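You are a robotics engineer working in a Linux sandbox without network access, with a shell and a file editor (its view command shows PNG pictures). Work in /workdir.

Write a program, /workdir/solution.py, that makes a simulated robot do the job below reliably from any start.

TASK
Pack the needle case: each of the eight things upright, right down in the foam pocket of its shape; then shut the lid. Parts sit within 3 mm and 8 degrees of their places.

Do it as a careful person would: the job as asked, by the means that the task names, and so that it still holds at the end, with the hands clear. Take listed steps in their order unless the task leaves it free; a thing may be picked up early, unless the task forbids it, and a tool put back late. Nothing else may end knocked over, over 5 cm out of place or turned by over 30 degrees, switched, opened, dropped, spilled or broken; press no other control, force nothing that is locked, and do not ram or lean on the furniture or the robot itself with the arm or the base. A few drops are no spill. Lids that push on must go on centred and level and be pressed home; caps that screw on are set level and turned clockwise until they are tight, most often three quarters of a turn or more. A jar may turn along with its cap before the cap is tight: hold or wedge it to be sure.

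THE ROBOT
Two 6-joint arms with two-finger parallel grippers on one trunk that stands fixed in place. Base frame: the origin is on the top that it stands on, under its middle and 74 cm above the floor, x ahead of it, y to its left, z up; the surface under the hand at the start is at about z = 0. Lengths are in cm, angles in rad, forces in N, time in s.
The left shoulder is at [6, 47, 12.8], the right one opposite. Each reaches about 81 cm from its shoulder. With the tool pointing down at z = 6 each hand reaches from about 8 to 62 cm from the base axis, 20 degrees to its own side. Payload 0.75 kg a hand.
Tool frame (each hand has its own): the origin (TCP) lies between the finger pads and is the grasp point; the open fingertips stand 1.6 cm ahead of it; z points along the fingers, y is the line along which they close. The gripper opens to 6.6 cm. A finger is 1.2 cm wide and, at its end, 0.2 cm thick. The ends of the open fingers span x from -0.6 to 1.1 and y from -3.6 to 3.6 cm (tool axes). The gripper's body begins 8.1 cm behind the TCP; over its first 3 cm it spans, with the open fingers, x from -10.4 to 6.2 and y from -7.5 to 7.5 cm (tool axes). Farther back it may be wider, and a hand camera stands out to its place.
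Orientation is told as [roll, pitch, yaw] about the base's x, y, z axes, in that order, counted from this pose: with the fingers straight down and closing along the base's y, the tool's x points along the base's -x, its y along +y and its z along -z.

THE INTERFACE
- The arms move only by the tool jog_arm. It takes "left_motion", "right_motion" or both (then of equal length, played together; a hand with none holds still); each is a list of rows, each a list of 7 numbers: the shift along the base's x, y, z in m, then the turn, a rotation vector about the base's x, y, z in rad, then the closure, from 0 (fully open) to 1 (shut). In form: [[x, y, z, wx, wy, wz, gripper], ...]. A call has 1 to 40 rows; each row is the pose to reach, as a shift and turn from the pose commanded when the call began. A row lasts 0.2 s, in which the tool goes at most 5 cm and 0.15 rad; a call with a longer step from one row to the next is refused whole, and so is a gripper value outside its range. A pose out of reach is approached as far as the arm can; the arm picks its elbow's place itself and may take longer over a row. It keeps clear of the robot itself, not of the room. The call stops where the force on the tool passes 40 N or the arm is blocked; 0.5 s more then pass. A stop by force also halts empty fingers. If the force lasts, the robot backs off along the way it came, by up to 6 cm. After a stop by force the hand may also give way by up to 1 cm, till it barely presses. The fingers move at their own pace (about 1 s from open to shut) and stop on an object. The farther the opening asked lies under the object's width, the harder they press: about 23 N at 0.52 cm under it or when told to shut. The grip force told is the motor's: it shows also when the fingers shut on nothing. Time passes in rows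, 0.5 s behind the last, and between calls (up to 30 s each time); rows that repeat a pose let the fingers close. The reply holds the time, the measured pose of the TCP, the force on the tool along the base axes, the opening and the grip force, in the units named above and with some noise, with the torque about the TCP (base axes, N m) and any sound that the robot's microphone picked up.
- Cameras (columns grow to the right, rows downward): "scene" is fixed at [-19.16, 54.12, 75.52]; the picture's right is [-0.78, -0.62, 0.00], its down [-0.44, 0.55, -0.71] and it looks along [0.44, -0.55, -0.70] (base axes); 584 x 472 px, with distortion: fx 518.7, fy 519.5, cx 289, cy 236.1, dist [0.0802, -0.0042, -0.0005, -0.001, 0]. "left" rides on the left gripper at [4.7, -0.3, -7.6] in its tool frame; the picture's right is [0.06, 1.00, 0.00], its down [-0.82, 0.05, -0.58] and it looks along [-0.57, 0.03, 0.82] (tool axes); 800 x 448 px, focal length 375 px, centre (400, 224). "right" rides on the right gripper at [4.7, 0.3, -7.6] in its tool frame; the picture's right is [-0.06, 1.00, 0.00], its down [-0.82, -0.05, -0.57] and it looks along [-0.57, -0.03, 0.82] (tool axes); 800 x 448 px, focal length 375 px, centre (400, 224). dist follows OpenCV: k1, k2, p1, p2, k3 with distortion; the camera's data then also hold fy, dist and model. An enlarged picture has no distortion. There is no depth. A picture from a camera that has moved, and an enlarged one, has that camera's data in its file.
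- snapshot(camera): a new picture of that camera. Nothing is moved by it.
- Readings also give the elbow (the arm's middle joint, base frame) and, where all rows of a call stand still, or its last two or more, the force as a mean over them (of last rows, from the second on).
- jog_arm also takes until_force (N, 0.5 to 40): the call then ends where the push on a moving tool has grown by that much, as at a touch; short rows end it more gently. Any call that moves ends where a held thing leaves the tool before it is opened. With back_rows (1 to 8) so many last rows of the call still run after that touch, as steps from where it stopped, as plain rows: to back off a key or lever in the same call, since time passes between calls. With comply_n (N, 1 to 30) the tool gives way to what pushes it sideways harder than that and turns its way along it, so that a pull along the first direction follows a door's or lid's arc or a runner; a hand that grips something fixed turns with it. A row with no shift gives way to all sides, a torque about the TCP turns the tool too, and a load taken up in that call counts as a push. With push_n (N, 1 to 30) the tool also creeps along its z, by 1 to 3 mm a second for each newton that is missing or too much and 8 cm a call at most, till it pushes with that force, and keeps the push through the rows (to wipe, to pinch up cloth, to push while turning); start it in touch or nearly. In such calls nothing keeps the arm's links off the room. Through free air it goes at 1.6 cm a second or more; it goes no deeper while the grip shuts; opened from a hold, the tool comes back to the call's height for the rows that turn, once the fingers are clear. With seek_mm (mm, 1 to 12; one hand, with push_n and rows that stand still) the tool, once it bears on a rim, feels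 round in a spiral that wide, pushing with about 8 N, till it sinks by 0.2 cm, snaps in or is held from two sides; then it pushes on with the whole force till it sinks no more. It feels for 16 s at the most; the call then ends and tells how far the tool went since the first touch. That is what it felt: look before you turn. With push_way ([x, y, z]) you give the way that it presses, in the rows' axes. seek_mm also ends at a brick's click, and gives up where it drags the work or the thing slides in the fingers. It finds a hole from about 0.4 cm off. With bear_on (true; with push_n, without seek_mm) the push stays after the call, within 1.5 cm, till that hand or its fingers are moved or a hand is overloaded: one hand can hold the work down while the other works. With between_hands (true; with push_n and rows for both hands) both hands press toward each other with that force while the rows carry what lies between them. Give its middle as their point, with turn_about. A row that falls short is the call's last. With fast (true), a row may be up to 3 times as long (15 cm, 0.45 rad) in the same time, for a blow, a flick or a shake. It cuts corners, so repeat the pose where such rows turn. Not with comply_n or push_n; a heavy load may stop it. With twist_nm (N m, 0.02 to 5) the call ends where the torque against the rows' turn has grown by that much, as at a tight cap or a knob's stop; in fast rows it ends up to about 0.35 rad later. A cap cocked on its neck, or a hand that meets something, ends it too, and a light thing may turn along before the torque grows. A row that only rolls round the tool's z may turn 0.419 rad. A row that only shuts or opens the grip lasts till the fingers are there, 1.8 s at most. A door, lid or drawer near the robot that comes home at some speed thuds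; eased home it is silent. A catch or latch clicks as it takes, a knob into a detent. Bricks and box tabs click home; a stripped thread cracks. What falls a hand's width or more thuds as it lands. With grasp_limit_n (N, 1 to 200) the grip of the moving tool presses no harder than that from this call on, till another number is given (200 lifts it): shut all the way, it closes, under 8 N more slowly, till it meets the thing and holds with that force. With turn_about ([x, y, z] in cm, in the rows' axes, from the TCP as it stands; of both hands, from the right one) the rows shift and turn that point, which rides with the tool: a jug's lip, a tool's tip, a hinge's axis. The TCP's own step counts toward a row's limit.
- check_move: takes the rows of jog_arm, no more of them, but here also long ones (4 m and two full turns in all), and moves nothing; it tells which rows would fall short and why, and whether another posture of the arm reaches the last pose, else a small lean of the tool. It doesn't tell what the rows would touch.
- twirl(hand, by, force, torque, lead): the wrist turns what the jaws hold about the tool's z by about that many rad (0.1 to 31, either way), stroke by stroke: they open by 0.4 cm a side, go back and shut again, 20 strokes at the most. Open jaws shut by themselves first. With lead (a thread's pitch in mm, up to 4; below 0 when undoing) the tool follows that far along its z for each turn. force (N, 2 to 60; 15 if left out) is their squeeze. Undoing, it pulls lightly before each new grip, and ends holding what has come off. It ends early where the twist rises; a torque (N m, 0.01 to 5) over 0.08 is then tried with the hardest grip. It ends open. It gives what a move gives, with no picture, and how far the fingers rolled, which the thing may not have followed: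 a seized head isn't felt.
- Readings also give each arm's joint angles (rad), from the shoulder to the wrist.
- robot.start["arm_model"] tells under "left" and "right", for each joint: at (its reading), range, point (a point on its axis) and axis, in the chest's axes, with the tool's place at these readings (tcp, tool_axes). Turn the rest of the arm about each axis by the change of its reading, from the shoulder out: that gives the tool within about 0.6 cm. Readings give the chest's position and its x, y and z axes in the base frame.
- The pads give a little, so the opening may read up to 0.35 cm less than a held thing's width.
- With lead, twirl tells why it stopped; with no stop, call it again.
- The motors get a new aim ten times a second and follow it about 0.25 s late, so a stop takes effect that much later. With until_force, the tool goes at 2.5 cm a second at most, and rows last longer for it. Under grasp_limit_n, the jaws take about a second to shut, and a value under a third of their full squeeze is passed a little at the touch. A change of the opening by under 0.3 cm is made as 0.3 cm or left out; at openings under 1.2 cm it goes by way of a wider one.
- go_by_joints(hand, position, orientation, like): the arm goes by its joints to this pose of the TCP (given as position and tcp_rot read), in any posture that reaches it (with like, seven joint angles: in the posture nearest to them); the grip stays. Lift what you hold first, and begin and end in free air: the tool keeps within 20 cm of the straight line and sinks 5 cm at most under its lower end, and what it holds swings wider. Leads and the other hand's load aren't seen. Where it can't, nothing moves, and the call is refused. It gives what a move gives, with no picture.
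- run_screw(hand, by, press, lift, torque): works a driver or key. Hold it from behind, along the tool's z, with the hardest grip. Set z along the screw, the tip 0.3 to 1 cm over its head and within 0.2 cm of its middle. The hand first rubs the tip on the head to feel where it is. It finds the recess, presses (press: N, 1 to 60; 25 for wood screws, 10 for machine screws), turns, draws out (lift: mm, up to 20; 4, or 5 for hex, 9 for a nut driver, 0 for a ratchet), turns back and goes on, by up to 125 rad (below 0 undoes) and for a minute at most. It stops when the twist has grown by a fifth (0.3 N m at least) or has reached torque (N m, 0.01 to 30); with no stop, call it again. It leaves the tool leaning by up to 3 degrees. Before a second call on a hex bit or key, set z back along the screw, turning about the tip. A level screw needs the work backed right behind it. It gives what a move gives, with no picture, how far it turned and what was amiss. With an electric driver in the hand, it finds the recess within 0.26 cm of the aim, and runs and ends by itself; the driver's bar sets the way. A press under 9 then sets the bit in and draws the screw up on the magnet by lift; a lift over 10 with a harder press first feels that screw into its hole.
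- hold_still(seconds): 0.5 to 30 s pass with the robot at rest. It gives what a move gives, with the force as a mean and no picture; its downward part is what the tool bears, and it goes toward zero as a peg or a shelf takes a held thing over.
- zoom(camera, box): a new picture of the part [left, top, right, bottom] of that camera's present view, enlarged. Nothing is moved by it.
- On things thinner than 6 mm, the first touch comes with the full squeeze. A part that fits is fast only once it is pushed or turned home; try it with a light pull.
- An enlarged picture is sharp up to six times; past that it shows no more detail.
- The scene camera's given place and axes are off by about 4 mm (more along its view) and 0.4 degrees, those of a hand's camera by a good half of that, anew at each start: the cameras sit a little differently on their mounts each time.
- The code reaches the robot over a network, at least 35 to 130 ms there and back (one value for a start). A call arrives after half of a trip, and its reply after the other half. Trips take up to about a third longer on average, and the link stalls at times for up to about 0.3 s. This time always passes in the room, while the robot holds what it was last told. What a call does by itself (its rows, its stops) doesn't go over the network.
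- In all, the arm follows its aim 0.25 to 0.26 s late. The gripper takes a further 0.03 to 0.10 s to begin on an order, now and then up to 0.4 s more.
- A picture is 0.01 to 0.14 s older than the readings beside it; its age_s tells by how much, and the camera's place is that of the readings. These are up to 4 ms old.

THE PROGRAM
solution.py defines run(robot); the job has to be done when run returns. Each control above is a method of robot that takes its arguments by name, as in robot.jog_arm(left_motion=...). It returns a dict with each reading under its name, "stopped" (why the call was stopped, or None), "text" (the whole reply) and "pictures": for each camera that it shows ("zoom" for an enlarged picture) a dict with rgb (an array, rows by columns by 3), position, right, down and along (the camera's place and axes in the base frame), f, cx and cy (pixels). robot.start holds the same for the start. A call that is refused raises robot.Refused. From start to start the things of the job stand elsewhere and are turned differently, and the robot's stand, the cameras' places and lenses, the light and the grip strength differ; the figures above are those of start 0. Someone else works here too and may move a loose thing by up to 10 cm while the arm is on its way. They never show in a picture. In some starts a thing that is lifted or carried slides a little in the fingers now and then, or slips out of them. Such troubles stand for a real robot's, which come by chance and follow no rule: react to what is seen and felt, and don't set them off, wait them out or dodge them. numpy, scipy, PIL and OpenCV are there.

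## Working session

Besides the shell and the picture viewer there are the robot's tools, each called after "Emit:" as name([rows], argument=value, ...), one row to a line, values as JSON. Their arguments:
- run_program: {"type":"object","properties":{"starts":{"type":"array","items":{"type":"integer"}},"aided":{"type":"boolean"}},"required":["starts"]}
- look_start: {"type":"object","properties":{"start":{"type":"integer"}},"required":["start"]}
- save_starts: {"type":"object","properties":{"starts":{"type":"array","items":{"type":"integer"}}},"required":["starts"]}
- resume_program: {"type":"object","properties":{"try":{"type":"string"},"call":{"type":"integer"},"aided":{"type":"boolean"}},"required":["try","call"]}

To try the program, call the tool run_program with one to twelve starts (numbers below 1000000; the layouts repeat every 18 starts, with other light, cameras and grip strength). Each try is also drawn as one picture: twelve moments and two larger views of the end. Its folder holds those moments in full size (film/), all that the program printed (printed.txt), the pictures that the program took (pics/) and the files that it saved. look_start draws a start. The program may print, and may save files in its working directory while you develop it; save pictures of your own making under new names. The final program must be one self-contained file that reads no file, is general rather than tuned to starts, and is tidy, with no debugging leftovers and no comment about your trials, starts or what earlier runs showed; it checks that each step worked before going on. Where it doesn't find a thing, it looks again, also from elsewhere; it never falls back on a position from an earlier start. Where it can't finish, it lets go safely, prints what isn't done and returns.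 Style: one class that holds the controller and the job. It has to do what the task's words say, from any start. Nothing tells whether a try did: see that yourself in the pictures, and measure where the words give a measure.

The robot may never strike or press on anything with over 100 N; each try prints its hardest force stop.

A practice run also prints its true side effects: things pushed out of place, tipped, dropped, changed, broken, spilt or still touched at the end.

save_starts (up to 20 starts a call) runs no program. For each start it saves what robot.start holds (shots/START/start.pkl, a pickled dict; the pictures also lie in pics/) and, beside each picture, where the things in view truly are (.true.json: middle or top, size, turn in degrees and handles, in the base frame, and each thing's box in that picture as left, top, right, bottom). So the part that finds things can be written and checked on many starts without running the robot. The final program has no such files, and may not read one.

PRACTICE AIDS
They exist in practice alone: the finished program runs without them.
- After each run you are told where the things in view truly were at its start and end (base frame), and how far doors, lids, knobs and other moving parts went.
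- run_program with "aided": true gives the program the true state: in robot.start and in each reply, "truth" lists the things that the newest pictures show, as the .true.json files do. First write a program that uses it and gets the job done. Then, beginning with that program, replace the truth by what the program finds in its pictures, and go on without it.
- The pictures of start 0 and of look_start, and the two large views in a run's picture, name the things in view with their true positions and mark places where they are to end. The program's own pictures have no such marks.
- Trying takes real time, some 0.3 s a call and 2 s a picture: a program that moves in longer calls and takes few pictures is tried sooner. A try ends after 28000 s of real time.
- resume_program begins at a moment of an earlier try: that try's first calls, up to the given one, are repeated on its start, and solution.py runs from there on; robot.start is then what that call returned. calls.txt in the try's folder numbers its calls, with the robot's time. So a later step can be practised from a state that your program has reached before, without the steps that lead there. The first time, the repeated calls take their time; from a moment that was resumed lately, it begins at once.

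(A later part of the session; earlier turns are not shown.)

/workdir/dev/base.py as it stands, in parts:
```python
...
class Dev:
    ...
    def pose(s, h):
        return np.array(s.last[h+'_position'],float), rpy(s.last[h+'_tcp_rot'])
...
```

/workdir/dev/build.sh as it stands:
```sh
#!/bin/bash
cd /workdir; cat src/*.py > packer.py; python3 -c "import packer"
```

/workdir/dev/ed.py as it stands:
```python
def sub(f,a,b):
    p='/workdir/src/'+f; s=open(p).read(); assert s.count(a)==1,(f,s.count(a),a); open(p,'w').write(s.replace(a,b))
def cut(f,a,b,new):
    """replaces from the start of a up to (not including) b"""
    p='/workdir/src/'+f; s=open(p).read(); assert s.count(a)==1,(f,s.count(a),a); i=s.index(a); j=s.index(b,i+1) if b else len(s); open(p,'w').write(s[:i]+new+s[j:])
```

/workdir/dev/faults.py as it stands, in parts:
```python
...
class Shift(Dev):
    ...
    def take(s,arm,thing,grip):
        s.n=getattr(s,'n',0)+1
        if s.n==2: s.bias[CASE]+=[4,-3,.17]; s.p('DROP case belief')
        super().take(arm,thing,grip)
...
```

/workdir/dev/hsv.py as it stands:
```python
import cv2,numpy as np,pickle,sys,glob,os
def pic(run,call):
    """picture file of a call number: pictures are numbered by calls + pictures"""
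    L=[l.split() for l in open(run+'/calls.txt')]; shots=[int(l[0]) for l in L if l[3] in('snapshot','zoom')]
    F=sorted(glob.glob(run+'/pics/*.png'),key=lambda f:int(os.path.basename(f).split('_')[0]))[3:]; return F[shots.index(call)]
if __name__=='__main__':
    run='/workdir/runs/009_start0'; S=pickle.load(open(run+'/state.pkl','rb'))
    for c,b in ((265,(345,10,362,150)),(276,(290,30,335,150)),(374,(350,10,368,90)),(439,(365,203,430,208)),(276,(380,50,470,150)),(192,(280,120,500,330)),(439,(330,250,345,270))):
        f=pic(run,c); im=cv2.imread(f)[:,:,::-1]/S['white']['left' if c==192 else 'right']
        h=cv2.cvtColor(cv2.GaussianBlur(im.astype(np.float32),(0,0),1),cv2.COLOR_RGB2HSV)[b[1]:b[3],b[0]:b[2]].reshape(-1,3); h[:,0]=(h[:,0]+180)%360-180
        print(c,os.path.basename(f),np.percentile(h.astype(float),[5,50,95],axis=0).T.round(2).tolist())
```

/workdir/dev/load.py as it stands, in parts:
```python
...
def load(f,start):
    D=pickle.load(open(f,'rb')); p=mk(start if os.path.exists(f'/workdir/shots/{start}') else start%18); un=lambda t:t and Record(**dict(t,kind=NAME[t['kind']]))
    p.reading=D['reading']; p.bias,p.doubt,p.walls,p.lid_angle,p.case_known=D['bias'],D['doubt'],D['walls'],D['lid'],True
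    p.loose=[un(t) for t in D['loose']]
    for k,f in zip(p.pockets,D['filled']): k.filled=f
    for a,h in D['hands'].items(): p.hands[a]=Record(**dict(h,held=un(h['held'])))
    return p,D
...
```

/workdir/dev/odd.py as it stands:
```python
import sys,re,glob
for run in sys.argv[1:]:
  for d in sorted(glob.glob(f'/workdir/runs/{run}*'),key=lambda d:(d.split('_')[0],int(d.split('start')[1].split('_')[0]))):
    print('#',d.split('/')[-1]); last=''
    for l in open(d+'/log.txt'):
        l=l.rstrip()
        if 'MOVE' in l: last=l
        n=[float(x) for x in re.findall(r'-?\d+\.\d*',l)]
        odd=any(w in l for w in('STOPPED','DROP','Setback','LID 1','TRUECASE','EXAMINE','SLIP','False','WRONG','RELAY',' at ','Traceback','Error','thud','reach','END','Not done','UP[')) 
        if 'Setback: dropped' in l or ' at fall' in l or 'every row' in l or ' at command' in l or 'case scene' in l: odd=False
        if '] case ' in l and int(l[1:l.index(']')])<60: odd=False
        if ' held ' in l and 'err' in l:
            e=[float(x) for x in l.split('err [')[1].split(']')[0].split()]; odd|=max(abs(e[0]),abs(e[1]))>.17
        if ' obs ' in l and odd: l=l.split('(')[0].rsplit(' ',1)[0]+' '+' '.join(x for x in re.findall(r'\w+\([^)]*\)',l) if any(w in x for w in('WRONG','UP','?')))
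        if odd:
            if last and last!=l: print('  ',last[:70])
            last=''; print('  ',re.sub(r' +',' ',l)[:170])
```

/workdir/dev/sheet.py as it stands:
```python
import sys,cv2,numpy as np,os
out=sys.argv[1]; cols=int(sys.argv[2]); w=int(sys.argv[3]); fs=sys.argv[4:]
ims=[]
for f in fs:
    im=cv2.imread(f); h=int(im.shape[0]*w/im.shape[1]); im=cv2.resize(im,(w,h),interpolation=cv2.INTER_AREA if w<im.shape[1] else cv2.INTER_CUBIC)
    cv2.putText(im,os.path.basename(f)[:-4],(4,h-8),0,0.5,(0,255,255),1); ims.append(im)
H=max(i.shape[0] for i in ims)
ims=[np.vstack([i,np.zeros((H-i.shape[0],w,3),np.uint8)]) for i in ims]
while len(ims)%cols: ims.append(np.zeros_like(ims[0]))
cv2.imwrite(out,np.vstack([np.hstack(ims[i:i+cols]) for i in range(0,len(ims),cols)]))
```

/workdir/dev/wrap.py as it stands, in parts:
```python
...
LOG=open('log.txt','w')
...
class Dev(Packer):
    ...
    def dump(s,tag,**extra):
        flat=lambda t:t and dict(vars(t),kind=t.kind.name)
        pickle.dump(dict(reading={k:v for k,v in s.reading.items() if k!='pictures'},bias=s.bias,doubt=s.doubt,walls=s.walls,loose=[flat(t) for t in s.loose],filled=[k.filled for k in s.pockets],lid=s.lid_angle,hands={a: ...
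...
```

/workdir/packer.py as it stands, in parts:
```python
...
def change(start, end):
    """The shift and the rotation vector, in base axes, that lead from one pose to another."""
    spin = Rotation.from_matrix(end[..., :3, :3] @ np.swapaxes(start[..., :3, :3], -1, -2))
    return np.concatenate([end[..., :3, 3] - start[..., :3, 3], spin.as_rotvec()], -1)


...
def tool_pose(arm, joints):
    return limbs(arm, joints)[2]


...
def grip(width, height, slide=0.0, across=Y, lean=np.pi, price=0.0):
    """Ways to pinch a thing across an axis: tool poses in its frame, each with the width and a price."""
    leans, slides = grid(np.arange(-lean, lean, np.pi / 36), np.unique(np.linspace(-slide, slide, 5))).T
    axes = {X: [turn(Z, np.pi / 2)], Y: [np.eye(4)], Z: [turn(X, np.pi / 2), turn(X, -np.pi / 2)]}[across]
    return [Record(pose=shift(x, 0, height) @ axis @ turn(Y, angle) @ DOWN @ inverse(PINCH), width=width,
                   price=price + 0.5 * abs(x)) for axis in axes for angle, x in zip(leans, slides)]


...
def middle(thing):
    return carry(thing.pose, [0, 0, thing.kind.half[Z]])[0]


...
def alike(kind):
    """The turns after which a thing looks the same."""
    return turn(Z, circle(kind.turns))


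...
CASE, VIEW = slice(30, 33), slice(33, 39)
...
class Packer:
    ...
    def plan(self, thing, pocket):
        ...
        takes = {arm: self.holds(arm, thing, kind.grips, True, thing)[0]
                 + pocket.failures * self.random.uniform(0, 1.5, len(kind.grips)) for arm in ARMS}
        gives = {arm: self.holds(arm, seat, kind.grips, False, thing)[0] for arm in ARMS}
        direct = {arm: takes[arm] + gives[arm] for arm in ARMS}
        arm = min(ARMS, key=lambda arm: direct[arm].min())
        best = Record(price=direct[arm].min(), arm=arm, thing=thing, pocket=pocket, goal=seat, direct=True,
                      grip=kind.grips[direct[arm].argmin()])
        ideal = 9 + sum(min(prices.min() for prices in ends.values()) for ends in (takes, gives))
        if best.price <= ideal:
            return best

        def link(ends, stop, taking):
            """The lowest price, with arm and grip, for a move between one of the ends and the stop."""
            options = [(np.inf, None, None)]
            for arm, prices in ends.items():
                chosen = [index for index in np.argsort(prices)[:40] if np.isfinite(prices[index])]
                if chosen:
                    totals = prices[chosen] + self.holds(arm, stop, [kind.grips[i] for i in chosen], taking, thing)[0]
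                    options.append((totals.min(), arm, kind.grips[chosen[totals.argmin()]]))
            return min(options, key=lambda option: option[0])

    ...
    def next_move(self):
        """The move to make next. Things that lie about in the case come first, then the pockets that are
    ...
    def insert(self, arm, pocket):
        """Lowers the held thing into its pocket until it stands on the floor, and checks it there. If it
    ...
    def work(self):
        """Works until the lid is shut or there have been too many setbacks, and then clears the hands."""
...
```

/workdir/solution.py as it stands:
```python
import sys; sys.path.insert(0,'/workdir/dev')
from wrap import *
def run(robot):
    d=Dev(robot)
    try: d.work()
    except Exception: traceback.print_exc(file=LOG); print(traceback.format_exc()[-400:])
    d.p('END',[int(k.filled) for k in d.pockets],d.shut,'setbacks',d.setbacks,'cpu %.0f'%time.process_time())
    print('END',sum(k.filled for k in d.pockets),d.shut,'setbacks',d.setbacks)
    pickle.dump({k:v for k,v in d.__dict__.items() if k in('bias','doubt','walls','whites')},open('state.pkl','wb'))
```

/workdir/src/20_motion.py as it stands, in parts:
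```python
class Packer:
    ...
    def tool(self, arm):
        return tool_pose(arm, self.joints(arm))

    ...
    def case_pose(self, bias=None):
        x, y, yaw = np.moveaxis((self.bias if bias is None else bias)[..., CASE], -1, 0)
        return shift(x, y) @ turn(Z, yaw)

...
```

Emit:
run_program(starts=[2000,2001,2002,2003,2004,2005,2006,2007,2008], aided=true)

```text
start 2000: the program ran to its end; ended at 728 s after 334 calls; force stops 0; side effects: none; picture: runs/036_start2000/film.png
truly, at the start (base frame, cm): needle case middle [32.9, -1.3, 2.3], turned 132.0 degrees; record weight middle [19.8, -25.1, 2.0], turned 69.0 degrees; record centre middle [30.7, 38.4, 1.3], turned 28.0 degrees; record centre middle [2.1, -21.3, 1.3], turned 156.0 degrees; stylus cleaner bottle middle [29.7, 19.3, 2.8], turned 121.0 degrees; record brush middle [44.2, -35.2, 1.7], turned -60.0 degrees; stylus box middle [51.0, 19.1, 1.7], turned -87.0 degrees; stylus box middle [34.4, -32.4, 1.7], turned -166.0 degrees; music drive middle [12.9, 18.2, 2.2], turned 36.0 degrees; needle case lid middle [21.7, -11.5, 11.6], turned to 110.0 degrees (shut 0.0, open 110.0)
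truly, at the end (base frame, cm): needle case middle [32.9, -1.3, 2.3], turned 132.0 degrees; record weight middle [35.3, -11.2, 4.8], turned -56.0 degrees; record centre middle [26.5, -1.5, 4.5], turned 34.0 degrees; record centre middle [30.7, -6.1, 4.5], turned 170.0 degrees; stylus cleaner bottle middle [22.6, 2.5, 4.0], turned 132.0 degrees; record brush middle [39.6, -5.3, 4.3], turned -48.0 degrees; stylus box middle [30.9, 4.0, 4.3], turned -138.0 degrees; stylus box middle [34.2, 0.4, 4.3], turned -138.0 degrees; music drive middle [27.5, 7.5, 4.0], turned -48.0 degrees; needle case lid middle [32.0, -2.2, 7.3], turned to -0.0 degrees (shut 0.0, open 110.0)
truly, parts that move: needle case lid turns from 0 (shut) to 110 (open) degrees: 110 at the start, -0 to 110 on the way, -0 at the end
END 8 True setbacks 0

start 2001: the program ran to its end; ended at 858 s after 386 calls; force stops 0; side effects: none; picture: runs/036_start2001/film.png
truly, at the start (base frame, cm): needle case middle [36.2, 4.5, 2.3], turned 119.0 degrees; record weight middle [38.3, -27.3, 2.0], turned 141.0 degrees; record centre middle [11.5, 1.2, 1.3], turned 60.0 degrees; record centre middle [17.1, -14.9, 1.3], turned 142.0 degrees; stylus cleaner bottle middle [26.5, 37.1, 2.8], turned -115.0 degrees; record brush middle [28.6, -24.4, 1.7], turned 53.0 degrees; stylus box middle [47.8, 28.6, 1.7], turned 67.0 degrees; stylus box middle [47.3, -16.9, 1.7], turned 85.0 degrees; music drive middle [12.9, 10.1, 2.2], turned -142.0 degrees; needle case lid middle [22.9, -2.8, 11.6], turned to 110.0 degrees (shut 0.0, open 110.0)
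truly, at the end (base frame, cm): needle case middle [36.2, 4.5, 2.3], turned 119.0 degrees; record weight middle [36.1, -5.8, 4.8], turned 141.0 degrees; record centre middle [29.7, 5.8, 4.5], turned -106.0 degrees; record centre middle [32.9, 0.4, 4.5], turned -6.0 degrees; stylus cleaner bottle middle [26.9, 10.5, 4.0], turned -118.0 degrees; record brush middle [41.7, -1.0, 4.3], turned 119.0 degrees; stylus box middle [37.9, 5.8, 4.3], turned 29.0 degrees; stylus box middle [35.4, 10.2, 4.3], turned 119.0 degrees; music drive middle [32.8, 14.4, 4.0], turned 119.0 degrees; needle case lid middle [35.0, 3.9, 7.3], turned to -0.0 degrees (shut 0.0, open 110.0)
truly, parts that move: needle case lid turns from 0 (shut) to 110 (open) degrees: 110 at the start, -0 to 110 on the way, -0 at the end
END 8 True setbacks 1

start 2002: the program ran to its end; ended at 1034 s after 496 calls; force stops 0; side effects: none; picture: runs/036_start2002/film.png
truly, at the start (base frame, cm): needle case middle [22.9, -1.2, 2.3], turned -158.0 degrees; record weight middle [40.1, -42.3, 2.0], turned -163.0 degrees; record centre middle [38.9, 20.9, 1.3], turned -167.0 degrees; record centre middle [28.0, -45.1, 1.3], turned -135.0 degrees; stylus cleaner bottle middle [23.8, 37.8, 2.8], turned -161.0 degrees; record brush middle [49.3, -9.8, 1.7], turned 84.0 degrees; stylus box middle [44.7, 32.5, 1.7], turned -119.0 degrees; stylus box middle [44.8, -26.4, 1.7], turned -36.0 degrees; music drive middle [50.7, 23.2, 2.2], turned 139.0 degrees; needle case lid middle [28.7, -15.3, 11.6], turned to 110.0 degrees (shut 0.0, open 110.0)
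truly, at the end (base frame, cm): needle case middle [22.9, -1.2, 2.3], turned -158.0 degrees; record centre middle [26.8, -5.1, 4.5], turned -166.0 degrees; record centre middle [20.9, -7.3, 4.5], turned -144.0 degrees; stylus cleaner bottle middle [15.9, -9.9, 4.0], turned 148.0 degrees; stylus box middle [21.7, 0.5, 4.3], turned -157.0 degrees; stylus box middle [17.2, -1.3, 4.3], turned 22.0 degrees; music drive middle [12.7, -3.6, 4.0], turned 22.0 degrees; needle case lid middle [23.4, -2.4, 7.3], turned to -0.0 degrees (shut 0.0, open 110.0)
truly, parts that move: needle case lid turns from 0 (shut) to 110 (open) degrees: 110 at the start, -0 to 110 on the way, -0 at the end
END 8 True setbacks 2

start 2003: the program ran to its end; ended at 853 s after 414 calls; force stops 0; side effects: none; picture: runs/036_start2003/film.png
truly, at the start (base frame, cm): needle case middle [43.3, -4.7, 2.3], turned 61.0 degrees; record weight middle [22.6, -20.7, 2.0], turned -135.0 degrees; record centre middle [16.5, 34.0, 1.3], turned -8.0 degrees; record centre middle [38.3, -30.6, 1.3], turned 48.0 degrees; stylus cleaner bottle middle [31.4, 25.4, 2.8], turned -19.0 degrees; record brush middle [26.3, -32.9, 1.7], turned 175.0 degrees; stylus box middle [41.4, 37.0, 1.7], turned 89.0 degrees; stylus box middle [49.9, -31.5, 1.7], turned -56.0 degrees; music drive middle [23.9, 42.9, 2.2], turned 77.0 degrees; needle case lid middle [30.0, 2.6, 11.6], turned to 110.0 degrees (shut 0.0, open 110.0)
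truly, at the end (base frame, cm): needle case middle [43.3, -4.7, 2.3], turned 61.0 degrees; record weight middle [34.8, -10.1, 4.8], turned -87.0 degrees; record centre middle [38.1, -4.0, 4.5], turned -18.0 degrees; record centre middle [41.1, 1.4, 4.5], turned 69.0 degrees; stylus cleaner bottle middle [43.5, 6.5, 4.0], turned -19.0 degrees; record brush middle [41.8, -12.2, 4.3], turned 61.0 degrees; stylus box middle [45.4, -5.3, 4.3], turned 151.0 degrees; stylus box middle [47.7, -0.9, 4.3], turned -29.0 degrees; music drive middle [49.9, 3.5, 4.0], turned 62.0 degrees; needle case lid middle [42.2, -4.0, 7.3], turned to -0.0 degrees (shut 0.0, open 110.0)
truly, parts that move: needle case lid turns from 0 (shut) to 110 (open) degrees: 110 at the start, -0 to 110 on the way, -0 at the end
END 8 True setbacks 1

start 2004: the program ran to its end; ended at 838 s after 347 calls; force stops 0; side effects: none; picture: runs/036_start2004/film.png
truly, at the start (base frame, cm): needle case middle [29.1, 0.6, 2.3], turned -159.0 degrees; record weight middle [5.8, -10.9, 2.0], turned -23.0 degrees; record centre middle [12.6, 25.2, 1.3], turned -88.0 degrees; record centre middle [20.7, -28.3, 1.3], turned -116.0 degrees; stylus cleaner bottle middle [28.3, 29.1, 2.8], turned -156.0 degrees; record brush middle [42.7, -24.1, 1.7], turned 132.0 degrees; stylus box middle [21.8, 25.8, 1.7], turned 131.0 degrees; stylus box middle [41.7, -37.6, 1.7], turned -120.0 degrees; music drive middle [34.8, 18.6, 2.2], turned -129.0 degrees; needle case lid middle [34.6, -13.6, 11.6], turned to 110.0 degrees (shut 0.0, open 110.0)
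truly, at the end (base frame, cm): needle case middle [29.1, 0.6, 2.3], turned -159.0 degrees; record weight middle [39.3, -0.8, 4.8], turned -35.0 degrees; record centre middle [32.8, -3.4, 4.5], turned -114.0 degrees; record centre middle [26.9, -5.6, 4.5], turned 97.0 degrees; stylus cleaner bottle middle [21.9, -7.9, 4.0], turned -179.0 degrees; record brush middle [35.1, 5.4, 4.3], turned 21.0 degrees; stylus box middle [23.2, 0.4, 4.3], turned 111.0 degrees; stylus box middle [28.0, 2.5, 4.3], turned -159.0 degrees; music drive middle [18.8, -1.5, 4.0], turned -159.0 degrees; needle case lid middle [29.5, -0.6, 7.3], turned to -0.0 degrees (shut 0.0, open 110.0)
truly, parts that move: needle case lid turns from 0 (shut) to 110 (open) degrees: 110 at the start, -0 to 110 on the way, -0 at the end
END 8 True setbacks 0

start 2005: the program ran to its end; ended at 815 s after 368 calls; force stops 0; side effects: none; picture: runs/036_start2005/film.png
truly, at the start (base frame, cm): needle case middle [37.2, 3.3, 2.3], turned -164.0 degrees; record weight middle [13.8, 4.2, 2.0], turned -172.0 degrees; record centre middle [5.1, 10.7, 1.3], turned 16.0 degrees; record centre middle [46.8, -15.3, 1.3], turned -148.0 degrees; stylus cleaner bottle middle [33.3, 33.2, 2.8], turned 19.0 degrees; record brush middle [7.0, -24.7, 1.7], turned -128.0 degrees; stylus box middle [21.9, 22.5, 1.7], turned -34.0 degrees; stylus box middle [13.1, -3.6, 1.7], turned 109.0 degrees; music drive middle [10.7, 34.0, 2.2], turned -72.0 degrees; needle case lid middle [41.3, -11.3, 11.6], turned to 110.0 degrees (shut 0.0, open 110.0)
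truly, at the end (base frame, cm): needle case middle [37.2, 3.3, 2.3], turned -164.0 degrees; record weight middle [47.3, 0.9, 4.8], turned 148.0 degrees; record centre middle [40.4, -0.9, 4.5], turned 3.0 degrees; record centre middle [34.5, -2.5, 4.5], turned 96.0 degrees; stylus cleaner bottle middle [29.2, -4.4, 4.0], turned 38.0 degrees; record brush middle [43.7, 7.6, 4.3], turned 16.0 degrees; stylus box middle [36.3, 5.2, 4.3], turned 16.0 degrees; stylus box middle [31.4, 3.9, 4.3], turned 106.0 degrees; music drive middle [26.9, 2.2, 4.0], turned -164.0 degrees; needle case lid middle [37.5, 2.1, 7.3], turned to -0.0 degrees (shut 0.0, open 110.0)
truly, parts that move: needle case lid turns from 0 (shut) to 110 (open) degrees: 110 at the start, -0 to 110 on the way, -0 at the end
END 8 True setbacks 1

start 2006: the program ran to its end; ended at 715 s after 329 calls; force stops 0; side effects: none; picture: runs/036_start2006/film.png
truly, at the start (base frame, cm): needle case middle [51.7, -5.8, 2.3], turned 154.0 degrees; record weight middle [38.1, -47.7, 2.0], turned -171.0 degrees; record centre middle [19.3, 33.4, 1.3], turned 87.0 degrees; record centre middle [23.3, -8.4, 1.3], turned -137.0 degrees; stylus cleaner bottle middle [51.7, 15.1, 2.8], turned -107.0 degrees; record brush middle [21.1, -20.7, 1.7], turned -19.0 degrees; stylus box middle [25.7, 9.4, 1.7], turned -123.0 degrees; stylus box middle [26.5, -34.4, 1.7], turned -99.0 degrees; music drive middle [36.2, 13.9, 2.2], turned 78.0 degrees; needle case lid middle [45.0, -19.4, 11.6], turned to 110.0 degrees (shut 0.0, open 110.0)
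truly, at the end (base frame, cm): needle case middle [51.7, -5.8, 2.3], turned 154.0 degrees; record weight middle [57.5, -14.2, 4.8], turned 133.0 degrees; record centre middle [45.7, -8.4, 4.5], turned -24.0 degrees; record centre middle [51.4, -11.1, 4.5], turned -129.0 degrees; stylus cleaner bottle middle [40.6, -6.2, 4.0], turned -100.0 degrees; stylus box middle [52.3, -3.7, 4.3], turned -116.0 degrees; stylus box middle [47.8, -1.5, 4.3], turned -116.0 degrees; music drive middle [43.3, 0.3, 4.0], turned -26.0 degrees
truly, parts that move: needle case lid turns from 0 (shut) to 110 (open) degrees: 110 at the start, -0 to 110 on the way, -0 at the end
END 8 True setbacks 0

start 2007: the program ran to its end; ended at 660 s after 315 calls; force stops 0; side effects: none; picture: runs/036_start2007/film.png
truly, at the start (base frame, cm): needle case middle [39.2, -7.3, 2.3], turned 74.0 degrees; record weight middle [41.0, -35.0, 2.0], turned 73.0 degrees; record centre middle [28.3, 34.3, 1.3], turned -138.0 degrees; record centre middle [12.1, -35.0, 1.3], turned 97.0 degrees; stylus cleaner bottle middle [42.2, 16.8, 2.8], turned -131.0 degrees; record brush middle [12.3, -25.5, 1.7], turned -159.0 degrees; stylus box middle [16.4, 6.9, 1.7], turned -48.0 degrees; stylus box middle [27.1, -39.7, 1.7], turned 133.0 degrees; music drive middle [30.6, 17.0, 2.2], turned 71.0 degrees; needle case lid middle [24.6, -3.1, 11.6], turned to 110.0 degrees (shut 0.0, open 110.0)
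truly, at the end (base frame, cm): needle case middle [39.2, -7.3, 2.3], turned 74.0 degrees; record weight middle [32.0, -14.6, 4.8], turned 100.0 degrees; record centre middle [35.5, -1.8, 4.5], turned -144.0 degrees; record centre middle [34.0, -7.8, 4.5], turned -13.0 degrees; stylus cleaner bottle middle [36.8, 3.5, 4.0], turned -131.0 degrees; record brush middle [39.4, -15.0, 4.3], turned -106.0 degrees; stylus box middle [41.4, -7.4, 4.3], turned -15.0 degrees; stylus box middle [42.6, -2.7, 4.3], turned -106.0 degrees; music drive middle [43.7, 2.1, 4.0], turned 75.0 degrees; needle case lid middle [38.0, -6.9, 7.3], turned to -0.0 degrees (shut 0.0, open 110.0)
truly, parts that move: needle case lid turns from 0 (shut) to 110 (open) degrees: 110 at the start, -0 to 110 on the way, -0 at the end
END 8 True setbacks 0

start 2008: the program ran to its end; ended at 848 s after 394 calls; force stops 0; side effects: none; picture: runs/036_start2008/film.png
truly, at the start (base frame, cm): needle case middle [43.8, 4.8, 2.3], turned 107.0 degrees; record weight middle [41.0, -32.8, 2.0], turned -174.0 degrees; record centre middle [41.0, 40.2, 1.3], turned -80.0 degrees; record centre middle [44.4, -23.1, 1.3], turned -48.0 degrees; stylus cleaner bottle middle [27.9, 24.7, 2.8], turned -35.0 degrees; record brush middle [26.2, -15.4, 1.7], turned -15.0 degrees; stylus box middle [24.4, -6.1, 1.7], turned -168.0 degrees; stylus box middle [16.9, -31.7, 1.7], turned -87.0 degrees; music drive middle [61.0, 27.5, 2.2], turned -176.0 degrees; needle case lid middle [29.3, 0.4, 11.6], turned to 110.0 degrees (shut 0.0, open 110.0)
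truly, at the end (base frame, cm): needle case middle [43.8, 4.8, 2.3], turned 107.0 degrees; record weight middle [41.8, -5.2, 4.8], turned -170.0 degrees; record centre middle [39.7, 1.5, 4.5], turned -126.0 degrees; record centre middle [38.0, 7.4, 4.5], turned -2.0 degrees; stylus cleaner bottle middle [36.1, 12.6, 4.0], turned -30.0 degrees; record brush middle [48.2, -1.5, 4.3], turned 107.0 degrees; stylus box middle [45.7, 5.7, 4.3], turned 107.0 degrees; stylus box middle [44.2, 10.6, 4.3], turned -163.0 degrees; music drive middle [42.6, 15.1, 4.0], turned 107.0 degrees; needle case lid middle [42.6, 4.4, 7.3], turned to -0.0 degrees (shut 0.0, open 110.0)
truly, parts that move: needle case lid turns from 0 (shut) to 110 (open) degrees: 110 at the start, -0 to 110 on the way, -0 at the end
END 8 True setbacks 1
```

```bash
cd /workdir; python3 dev/odd.py 036 | head -90; grep -h CHECK runs/036*/log.txt | wc -l
```

```text
# 036_start2000
   [222] === MOVE weight right 2.7 direct w 2.4 lean 0
   [242] held weight SLIP 0.61/49/0.49 0.61/93/0.95 d [ 0.09 -0.17 0.02 -0.28] err [ 0.03 0.02 -0.09] tilt 0.3 vs 1
   [251] === MOVE drive left 2.8 direct w 1.6 lean 5
   [269] held drive SLIP 0.87/77/0.64 0.87/99/0.82 d [-0.1 -0.01 0.08 -0.56] err [ 0.11 0.07 -0.16] tilt 0.8 vs 1
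   [328] LID 1.7
   [334] END [1, 1, 1, 1, 1, 1, 1, 1] True setbacks 0 cpu 51
# 036_start2001
   [47] === MOVE brush right 4.5 direct w 2.2 lean 10
   [51] at take < advance
   Setback: the record brush is not where it was.
   [67] EXAMINE brush(29.0,-33.4 0.87/1.0 err0.6) 0.980-0.00 0.958-0.00 0.958-0.00 0.939-0.00 0.943-0.00
   [187] === MOVE centre left 6.7 direct w 3.8 lean 5
   [218] press 0.4 False 3 [ 0.15 -0.4 0.92]
   [263] === MOVE drive left 6.4 direct w 1.6 lean 15
   [284] held drive SLIP 0.90/53/0.56 0.90/67/0.70 d [-0.1 0.05 0.19 -1.38] err [-0.08 -0.21 -0.2 ] tilt 1.1 vs 0
   [296] === MOVE bottle left 1.3 direct w 1.6 lean 0
   [386] END [1, 1, 1, 1, 1, 1, 1, 1] True setbacks 1 cpu 58
# 036_start2002
   [102] === MOVE brush right 6.2 direct w 2.2 lean 25
   [115] STOPPED stopped in row 8 (right hand): the held thing left the tool; the commanded pose is now the
   Setback: the right arm did not finish its move (stopped in row 8 (right hand): the held thing left the tool).
   [119] obs right brush(51.8,-20.4 0.78/1.0? err1.8 WRONG90)
   [129] EXAMINE brush(51.8,-19.4 0.94/1.0 UP[ 0.9 -0.4 -0. ] err0.7) 1.054-0.00 1.020-0.00 1.020-0.00 0.955-0.00 1.006-0.00
   [129] === MOVE brush right 103.2 RELAY [ 31.69 -27.15 1.1 ] [ 0.93 -0.38 0. ] w 3.4 lean 90
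   [133] obs right brush(51.9,-19.3 0.89/0.8 UP[ 0.9 -0.4 -0. ] err0.6)
   [148] === MOVE brush right 103.9 RELAY [ 28.31 -26.72 1.1 ] [ 0.94 -0.34 0. ] w 3.4 lean 90
   [151] obs right brush(33.3,-27.7 0.88/0.6 UP[ 0.9 -0.4 -0. ] err0.5)
   [168] === MOVE brush right 103.9 RELAY [ 29.63 -28.86 1.1 ] [0.99 0.11 0. ] w 3.4 lean 90
   [172] obs right brush(30.0,-27.3 0.89/0.8 UP[ 0.9 -0.3 0. ] err0.7)
   [187] === MOVE brush right 104.0 RELAY [ 29.92 -26.08 1.1 ] [0.83 0.55 0. ] w 3.4 lean 90
   [190] obs right brush(31.3,-28.6 0.90/0.6 UP[1. 0.1 0. ] err0.7)
   [209] === MOVE brush right 29.4 RELAY [ 49.67 -37.36 4.2 ] [0.28 0.96 0. ] w 3.4 lean 90
   [214] obs right brush(31.3,-25.0 0.94/0.8 UP[ 0.8 0.6 -0. ] err0.6)
   [227] held brush SLIP 0.93/73/0.53 0.94/115/0.83 d [0.04 0.04 0.24 0.5 ] err [-0.07 0.05 -0.23] tilt 89.6 vs 90
   [232] === MOVE brush right 10.6 direct w 2.2 lean 45
   [237] obs right brush(50.1,-35.9 0.92/0.7 UP[ 0.3 1. -0. ] err0.9) box(49.4,-38.6 0.90/0.9? UP[ 0. -0. -1.] err13.0 WRONG0)
   [250] held brush SLIP 0.85/30/0.31 0.87/92/0.97 d [-0.15 -0.09 -0.04 -7.81] err [-0.05 -0.04 -0.1 ] tilt 8.3 vs 8
   [272] EXAMINE lost 0.034-0.00 -0.020-0.56 -0.019-0.53 -0.040-0.10 -0.040-0.10
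   [272] at examine < advance
   Setback: the stylus box is not where it was.
   [333] === MOVE drive left 2.9 direct w 1.6 lean 5
   [349] held drive 0.93/93/0.77 0.93/94/0.78 d [ 0.01 -0.08 0.03 0. ] err [ 0.08 -0.28 -0.13] tilt 0.3 vs 0
   [394] === MOVE bottle left 1.8 direct w 1.6 lean 15
   [423] held bottle 0.86/210/0.88 0.86/218/0.91 d [ 0.06 -0.04 0.29 -0.27] err [ 0.15 -0.2 0.07] tilt 0.4 vs 1
   [496] END [1, 1, 1, 1, 1, 1, 1, 1] True setbacks 2 cpu 76
# 036_start2003
   [46] === MOVE drive left 5.6 direct w 1.6 lean 20
   [69] held drive 0.92/103/0.85 0.92/105/0.87 d [ 0.02 0.08 -0.1 0.12] err [-0.11 -0.22 -0.12] tilt 1.6 vs 2
   [135] === MOVE box left 9.9 RELAY [14.94 4.65 0. ] [0. 0. 1.] w 3.2 lean 5
   [221] === MOVE centre left 14.0 RELAY [16.41 -5.51 0. ] [0. 0. 1.] w 3.8 lean 5
   [287] === MOVE brush right 3.5 direct w 2.2 lean 5
   [298] STOPPED stopped in row 10 (right hand): the held thing left the tool; the commanded pose is now th
   Setback: the right arm did not finish its move (stopped in row 10 (right hand): the held thing left the tool).
   [312] EXAMINE brush(31.4,-27.9 0.91/1.0 err0.8) 1.047-0.00 1.024-0.00 1.023-0.00 0.808-0.00 0.846-0.00
   [338] === MOVE weight right 1.9 direct w 2.4 lean 10
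   [410] LID 1.8
   [414] END [1, 1, 1, 1, 1, 1, 1, 1] True setbacks 1 cpu 53
# 036_start2004
   [266] === MOVE bottle left 1.4 direct w 1.6 lean 10
   [347] END [1, 1, 1, 1, 1, 1, 1, 1] True setbacks 0 cpu 62
# 036_start2005
   [45] === MOVE weight left 2.3 direct w 2.4 lean 15
   [60] held weight SLIP 0.59/22/0.20 0.81/95/0.93 d [ 0.32 -0.03 1.28 -1.75] err [-0.1 0.12 0.08] tilt 1.0 vs 1
   [63] held weight 0.89/84/0.82 0.89/95/0.91 d [ 0.02 -0.04 0.03 0.15] err [-0.08 0.2 0.04] tilt 0.6 vs 1
   [75] CHECK weight False 0.93 [ 0.06 -0.12 0.34 0.93 -1.4 ] true [-0.05 0.19 0.05] 0
   [87] === MOVE centre left 4.3 direct w 3.8 lean 15
   [94] at take < advance
   Setback: the record centre is not where it was.
   [115] EXAMINE centre(3.2,18.0 0.91/1.0 err1.2) 1.028-0.00 1.004-0.00 1.003-0.00 0.989-0.00 0.989-0.00
   [290] === MOVE bottle left 1.6 direct w 1.6 lean 10
   [368] END [1, 1, 1, 1, 1, 1, 1, 1] True setbacks 1 cpu 51
# 036_start2006
   [254] === MOVE bottle left 2.0 direct w 1.6 lean 20
   [324] LID 1.7
   [329] END [1, 1, 1, 1, 1, 1, 1, 1] True setbacks 0 cpu 39
# 036_start2007
   [44] === MOVE drive left 4.3 direct w 1.6 lean 25
   [58] held drive 0.90/104/0.86 0.90/105/0.87 d [ 0.02 0. -0.01 0.05] err [-0.07 -0.2 -0.09] tilt 1.6 vs 2
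   [241] === MOVE weight right 1.8 direct w 2.4 lean 10
   [315] END [1, 1, 1, 1, 1, 1, 1, 1] True setbacks 0 cpu 35
# 036_start2008
   [46] === MOVE brush right 6.3 direct w 2.2 lean 30
   [63] held brush SLIP 0.84/42/0.49 0.84/69/0.80 d [ 0.13 -0.15 0.3 -0.75] err [0.03 0.03 0.08] tilt 0.7 vs 0
   [168] === MOVE box right 13.2 RELAY [21.16 -3.75 0. ] [0. 0. 1.] w 3.2 lean 5
   [264] === MOVE drive left 3.5 direct w 1.6 lean 10
   [279] at take < advance
   Setback: the fingers met something at the music drive.
   [291] EXAMINE drive(60.9,27.5 0.93/1.0 err0.1) 1.037-0.00 1.028-0.00 1.029-0.00 1.015-0.00 1.013-0.00
   [291] === MOVE drive left 3.6 direct w 1.6 lean 15
145
```

```bash
cd /workdir; awk '/^\[26[4-9]|^\[27|^\[28|^\[29|^\[30|Setback/' runs/036_start2008/log.txt | cut -c1-200;  awk '/^\[22[2-9]|^\[23|^\[24|^\[25|Setback/' runs/036_start2002/log.txt | cut -c1-200
```

```text
[264] === MOVE drive left 3.5 direct w 1.6 lean 10
[268] obs left drive(61.0,27.5 0.91/0.9 err0.1)
[270] obs left drive(61.0,27.5 0.94/1.0 err0.1)
[279] at take < advance
Setback: the fingers met something at the music drive.
[291] EXAMINE drive(60.9,27.5 0.93/1.0 err0.1) 1.037-0.00 1.028-0.00 1.029-0.00 1.015-0.00 1.013-0.00
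[291] === MOVE drive left 3.6 direct w 1.6 lean 15
[295] obs left drive(61.0,27.5 0.95/0.9 err0.1)
Setback: the right arm did not finish its move (stopped in row 8 (right hand): the held thing left the tool).
[227] held brush SLIP 0.93/73/0.53 0.94/115/0.83 d [0.04 0.04 0.24 0.5 ] err [-0.07  0.05 -0.23] tilt 89.6 vs 90
[232] === MOVE brush right 10.6 direct w 2.2 lean 45
[237] obs right brush(50.1,-35.9 0.92/0.7 UP[ 0.3  1.  -0. ] err0.9) box(49.4,-38.6 0.90/0.9? UP[ 0. -0. -1.] err13.0 WRONG0)
[250] held brush SLIP 0.85/30/0.31 0.87/92/0.97 d [-0.15 -0.09 -0.04 -7.81] err [-0.05 -0.04 -0.1 ] tilt 8.3 vs 8
[253] press 1.0 True 1 [-0.04  0.07  0.85]
[254] press 0.0 True 1 [0.07 0.1  0.11]
[258] CHECK brush True 0.91 [ 0.02  0.03 -0.07 -0.56 -1.08] true [-0.13 -0.05  0.  ] 0
Setback: the stylus box is not where it was.
```

```bash
cd /workdir; sed -n '268,282p' runs/036_start2008/calls.txt | tr '\n' ';'; cd dev; python3 - <<'E'
from load import *
import glob
for f in sorted(glob.glob('/workdir/runs/036_start2008/way*.pkl'),key=lambda f:int(f.split('way')[1][:-4])):
    n=int(f.split('way')[1][:-4])
    if 262<n<300:
        p,D=load(f,2008); arm=D['arm']; q=D['way'][-1]; T=tool_pose(arm,q); print(n,arm,q,(T@PINCH)[:3,3],T[:3,2],'now',(p.tool(arm)@PINCH)[:3,3],p.hands[arm].sag*100)
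E
cd ..; ls runs/036_start2008/d02[6-9]*; python3 dev/sheet.py v/a.jpg 2 640 runs/036_start2008/d0268* runs/036_start2008/d0270*
```

```text
268 582.8 s snapshot;269 584.8 s jog_arm;270 585.0 s snapshot;271 586.5 s jog_arm;272 587.4 s jog_arm;273 588.6 s jog_arm;274 589.5 s jog_arm;275 590.9 s jog_arm;276 591.9 s jog_arm;277 592.8 s jog_arm;278 593.8 s jog_arm;279 595.9 s jog_arm;280 598.5 s jog_arm;281 602.2 s jog_arm;282 603.7 s jog_arm;265 right [ 0.22 -0.44  1.96 -0.    1.62  0.22] [ 27.63 -42.    22.5 ] [ 0. -0. -1.] now [37.96  7.61  9.61] [ 0.04 -3.71  1.95  1.54 -1.42 -0.98]
266 left [-0.22  0.89  0.62 -0.17  1.59  1.3 ] [61.84 31.25  7.63] [ 0.01 -0.17 -0.98] now [27.28 41.88 22.7 ] [ 0.99 -1.81 -0.69 -0.06  0.58  0.45]
268 left [-0.27  0.87  0.65 -0.16  1.56  1.23] [60.91 28.29  7.6 ] [ 0.01 -0.17 -0.98] now [62.23 32.03  7.07] [ 0.   -3.3   0.41 -1.35  0.81  0.1 ]
280 left [-0.02  0.35  1.54 -0.59  0.9   2.3 ] [58.62 36.96 11.99] [ 0.38 -0.44 -0.81] now [61.14 27.85  8.71] [ 0.67 -4.97  1.91 -1.28 -1.01  0.52]
284 left [-0.7   0.43  1.31  0.49  1.17 -1.89] [52.3  19.68 13.68] [ 0.47  0.17 -0.87] now [58.47 37.15 12.23] [ 0.61 -3.07 -0.86 -0.54  1.94  0.28]
288 left [-0.16  0.38  1.66 -0.75  0.72 -0.05] [56.78 29.1   8.12] [ 0.38 -0.51 -0.77] now [52.18 20.21 13.54] [-0.56 -3.12 -0.49  1.49  0.11 -0.87]
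292 left [-0.24  0.82  0.78 -0.25  1.47  1.28] [60.84 28.68  7.47] [ 0.02 -0.26 -0.97] now [56.7  28.82  7.99] [ 0.37 -3.93  0.86 -0.85 -0.71  0.49]
runs/036_start2008/d0263_check.jpg
runs/036_start2008/d0268_obs.jpg
runs/036_start2008/d0270_obs.jpg
runs/036_start2008/d0284_exam.jpg
runs/036_start2008/d0288_exam.jpg
runs/036_start2008/d0291_exam.jpg
runs/036_start2008/d0295_obs.jpg
```

View /workdir/v/a.jpg

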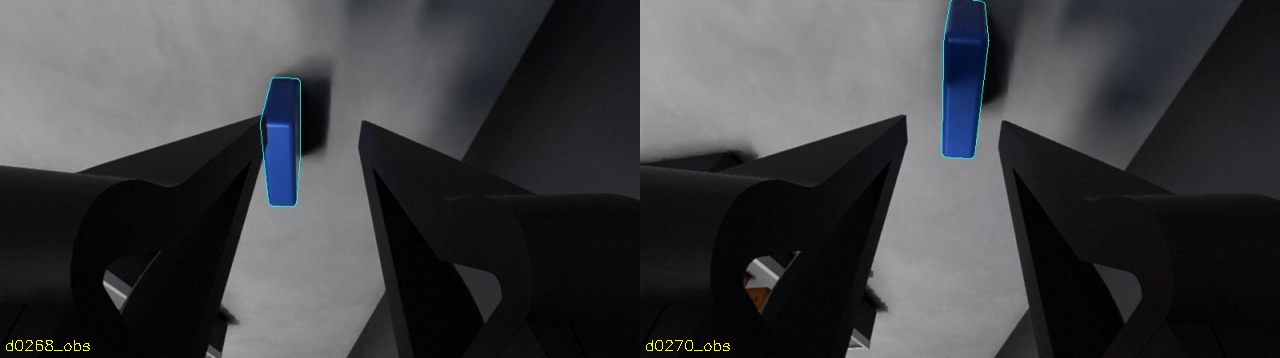

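```bash
cd /workdir; python3 - <<'E'
import sys; sys.path.insert(0,'dev')
from ed import *
sub('50_plan.py','''            options = [(np.inf, None, None)]
            for arm, prices in ends.items():
                chosen = [index for index in np.argsort(prices)[:40] if np.isfinite(prices[index])]
''','''            options = [(np.inf, None, None)]
            lean = np.arccos(np.clip(-(stop.pose @ grip_poses)[..., Z, Z], -1, 1)).min(0)
            for arm, prices in ends.items():
                rough = np.where(lean < 1.2, prices + 3 * lean ** 2, np.inf)
                chosen = [index for index in np.argsort(rough)[:40] if np.isfinite(rough[index])]
''')
sub('50_plan.py','''        if best.price <= ideal:
            return best

''','''        if best.price <= ideal:
            return best
        grip_poses = alike(kind)[:, None] @ np.array([grip.pose for grip in kind.grips])

''')
E
cp packer.py dev/packer_old.py; bash dev/build.sh; cd dev; cat > t12.py <<'E'
from load import *
import glob
for run,lo,hi in (('036_start2002',125,235),('036_start2003',130,140),('036_start2008',165,170)):
  seen=set()
  for f in sorted(glob.glob(f'/workdir/runs/{run}/way*.pkl'),key=lambda f:int(f.split('way')[1][:-4])):
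    n=int(f.split('way')[1][:-4])
    if lo<n<hi:
        p,D=load(f,int(run[-4:]))
        if any(h.held for h in p.hands.values()): continue
        key=tuple(np.round([middle(t) for t in p.loose]).ravel()//3)
        if key in seen or not all(t.sure for t in p.loose): continue
        seen.add(key); t=time.time(); m=p.next_move(); print(run,n,m.thing.kind.name,m.arm,'%.1f'%m.price,m.direct,m.goal.pose[:3,3],'%.1fs'%(time.time()-t))
E
python3 t12.py
```

```text
036_start2002 130 record brush right 24.9 False [ 32.26 -28.97   4.2 ] 0.4s
036_start2002 149 record brush right 25.2 False [ 32.26 -28.97   4.2 ] 0.5s
036_start2002 169 record brush right 25.4 False [ 32.26 -28.97   4.2 ] 0.4s
036_start2002 188 record brush right 25.1 False [ 32.26 -28.97   4.2 ] 0.4s
036_start2002 233 record brush right 10.0 True [28.48  3.2   2.6 ] 0.2s
036_start2003 136 stylus box left 10.5 False [15.1 -2.   0. ] 0.1s
036_start2008 169 stylus box right 10.8 False [15.1 -2.   0. ] 0.1s
```

```bash
cd /workdir; cat > dev/faults2.py <<'E'
import sys,os; sys.path.insert(0,'/workdir/dev')
from wrap import *
class F(Dev):
    mode=None
    def once(s,m,d):
        if s.mode==m: s.mode=None; s.bias[CASE]+=d; s.p('DROP case belief',m)
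    def swing_lid(s):
        s.once('swing',[5,-4,.1]); super().swing_lid()
    def press_lid(s):
        s.once('press',[-4,5,.1]); super().press_lid()
    def match_lid(s,view):
        sc,P=super().match_lid(view); s.p('LID 1 match',view.camera,'%.2f'%sc,change(s.case_pose(),P)[[0,1,5]]*[1,1,57]); return sc,P
def run(robot):
    n=int(os.getcwd().split('start')[-1].split('/')[0]) if 'start' in os.getcwd() else 0
    d=F(robot); d.mode={2009:'swing',2010:'swing',2011:'press',2012:'press'}.get(n); print(d.mode)
    try: d.work()
    except Exception: traceback.print_exc(file=LOG); print(traceback.format_exc()[-400:])
    d.p('END',[int(k.filled) for k in d.pockets],d.shut,'setbacks',d.setbacks,'cpu %.0f'%time.process_time())
    print('END',sum(k.filled for k in d.pockets),d.shut,'setbacks',d.setbacks)
    pickle.dump({k:v for k,v in d.__dict__.items() if k in('bias','doubt','walls','whites')},open('state.pkl','wb'))
E
cp dev/faults2.py solution.py
```

```text
(no output)
```

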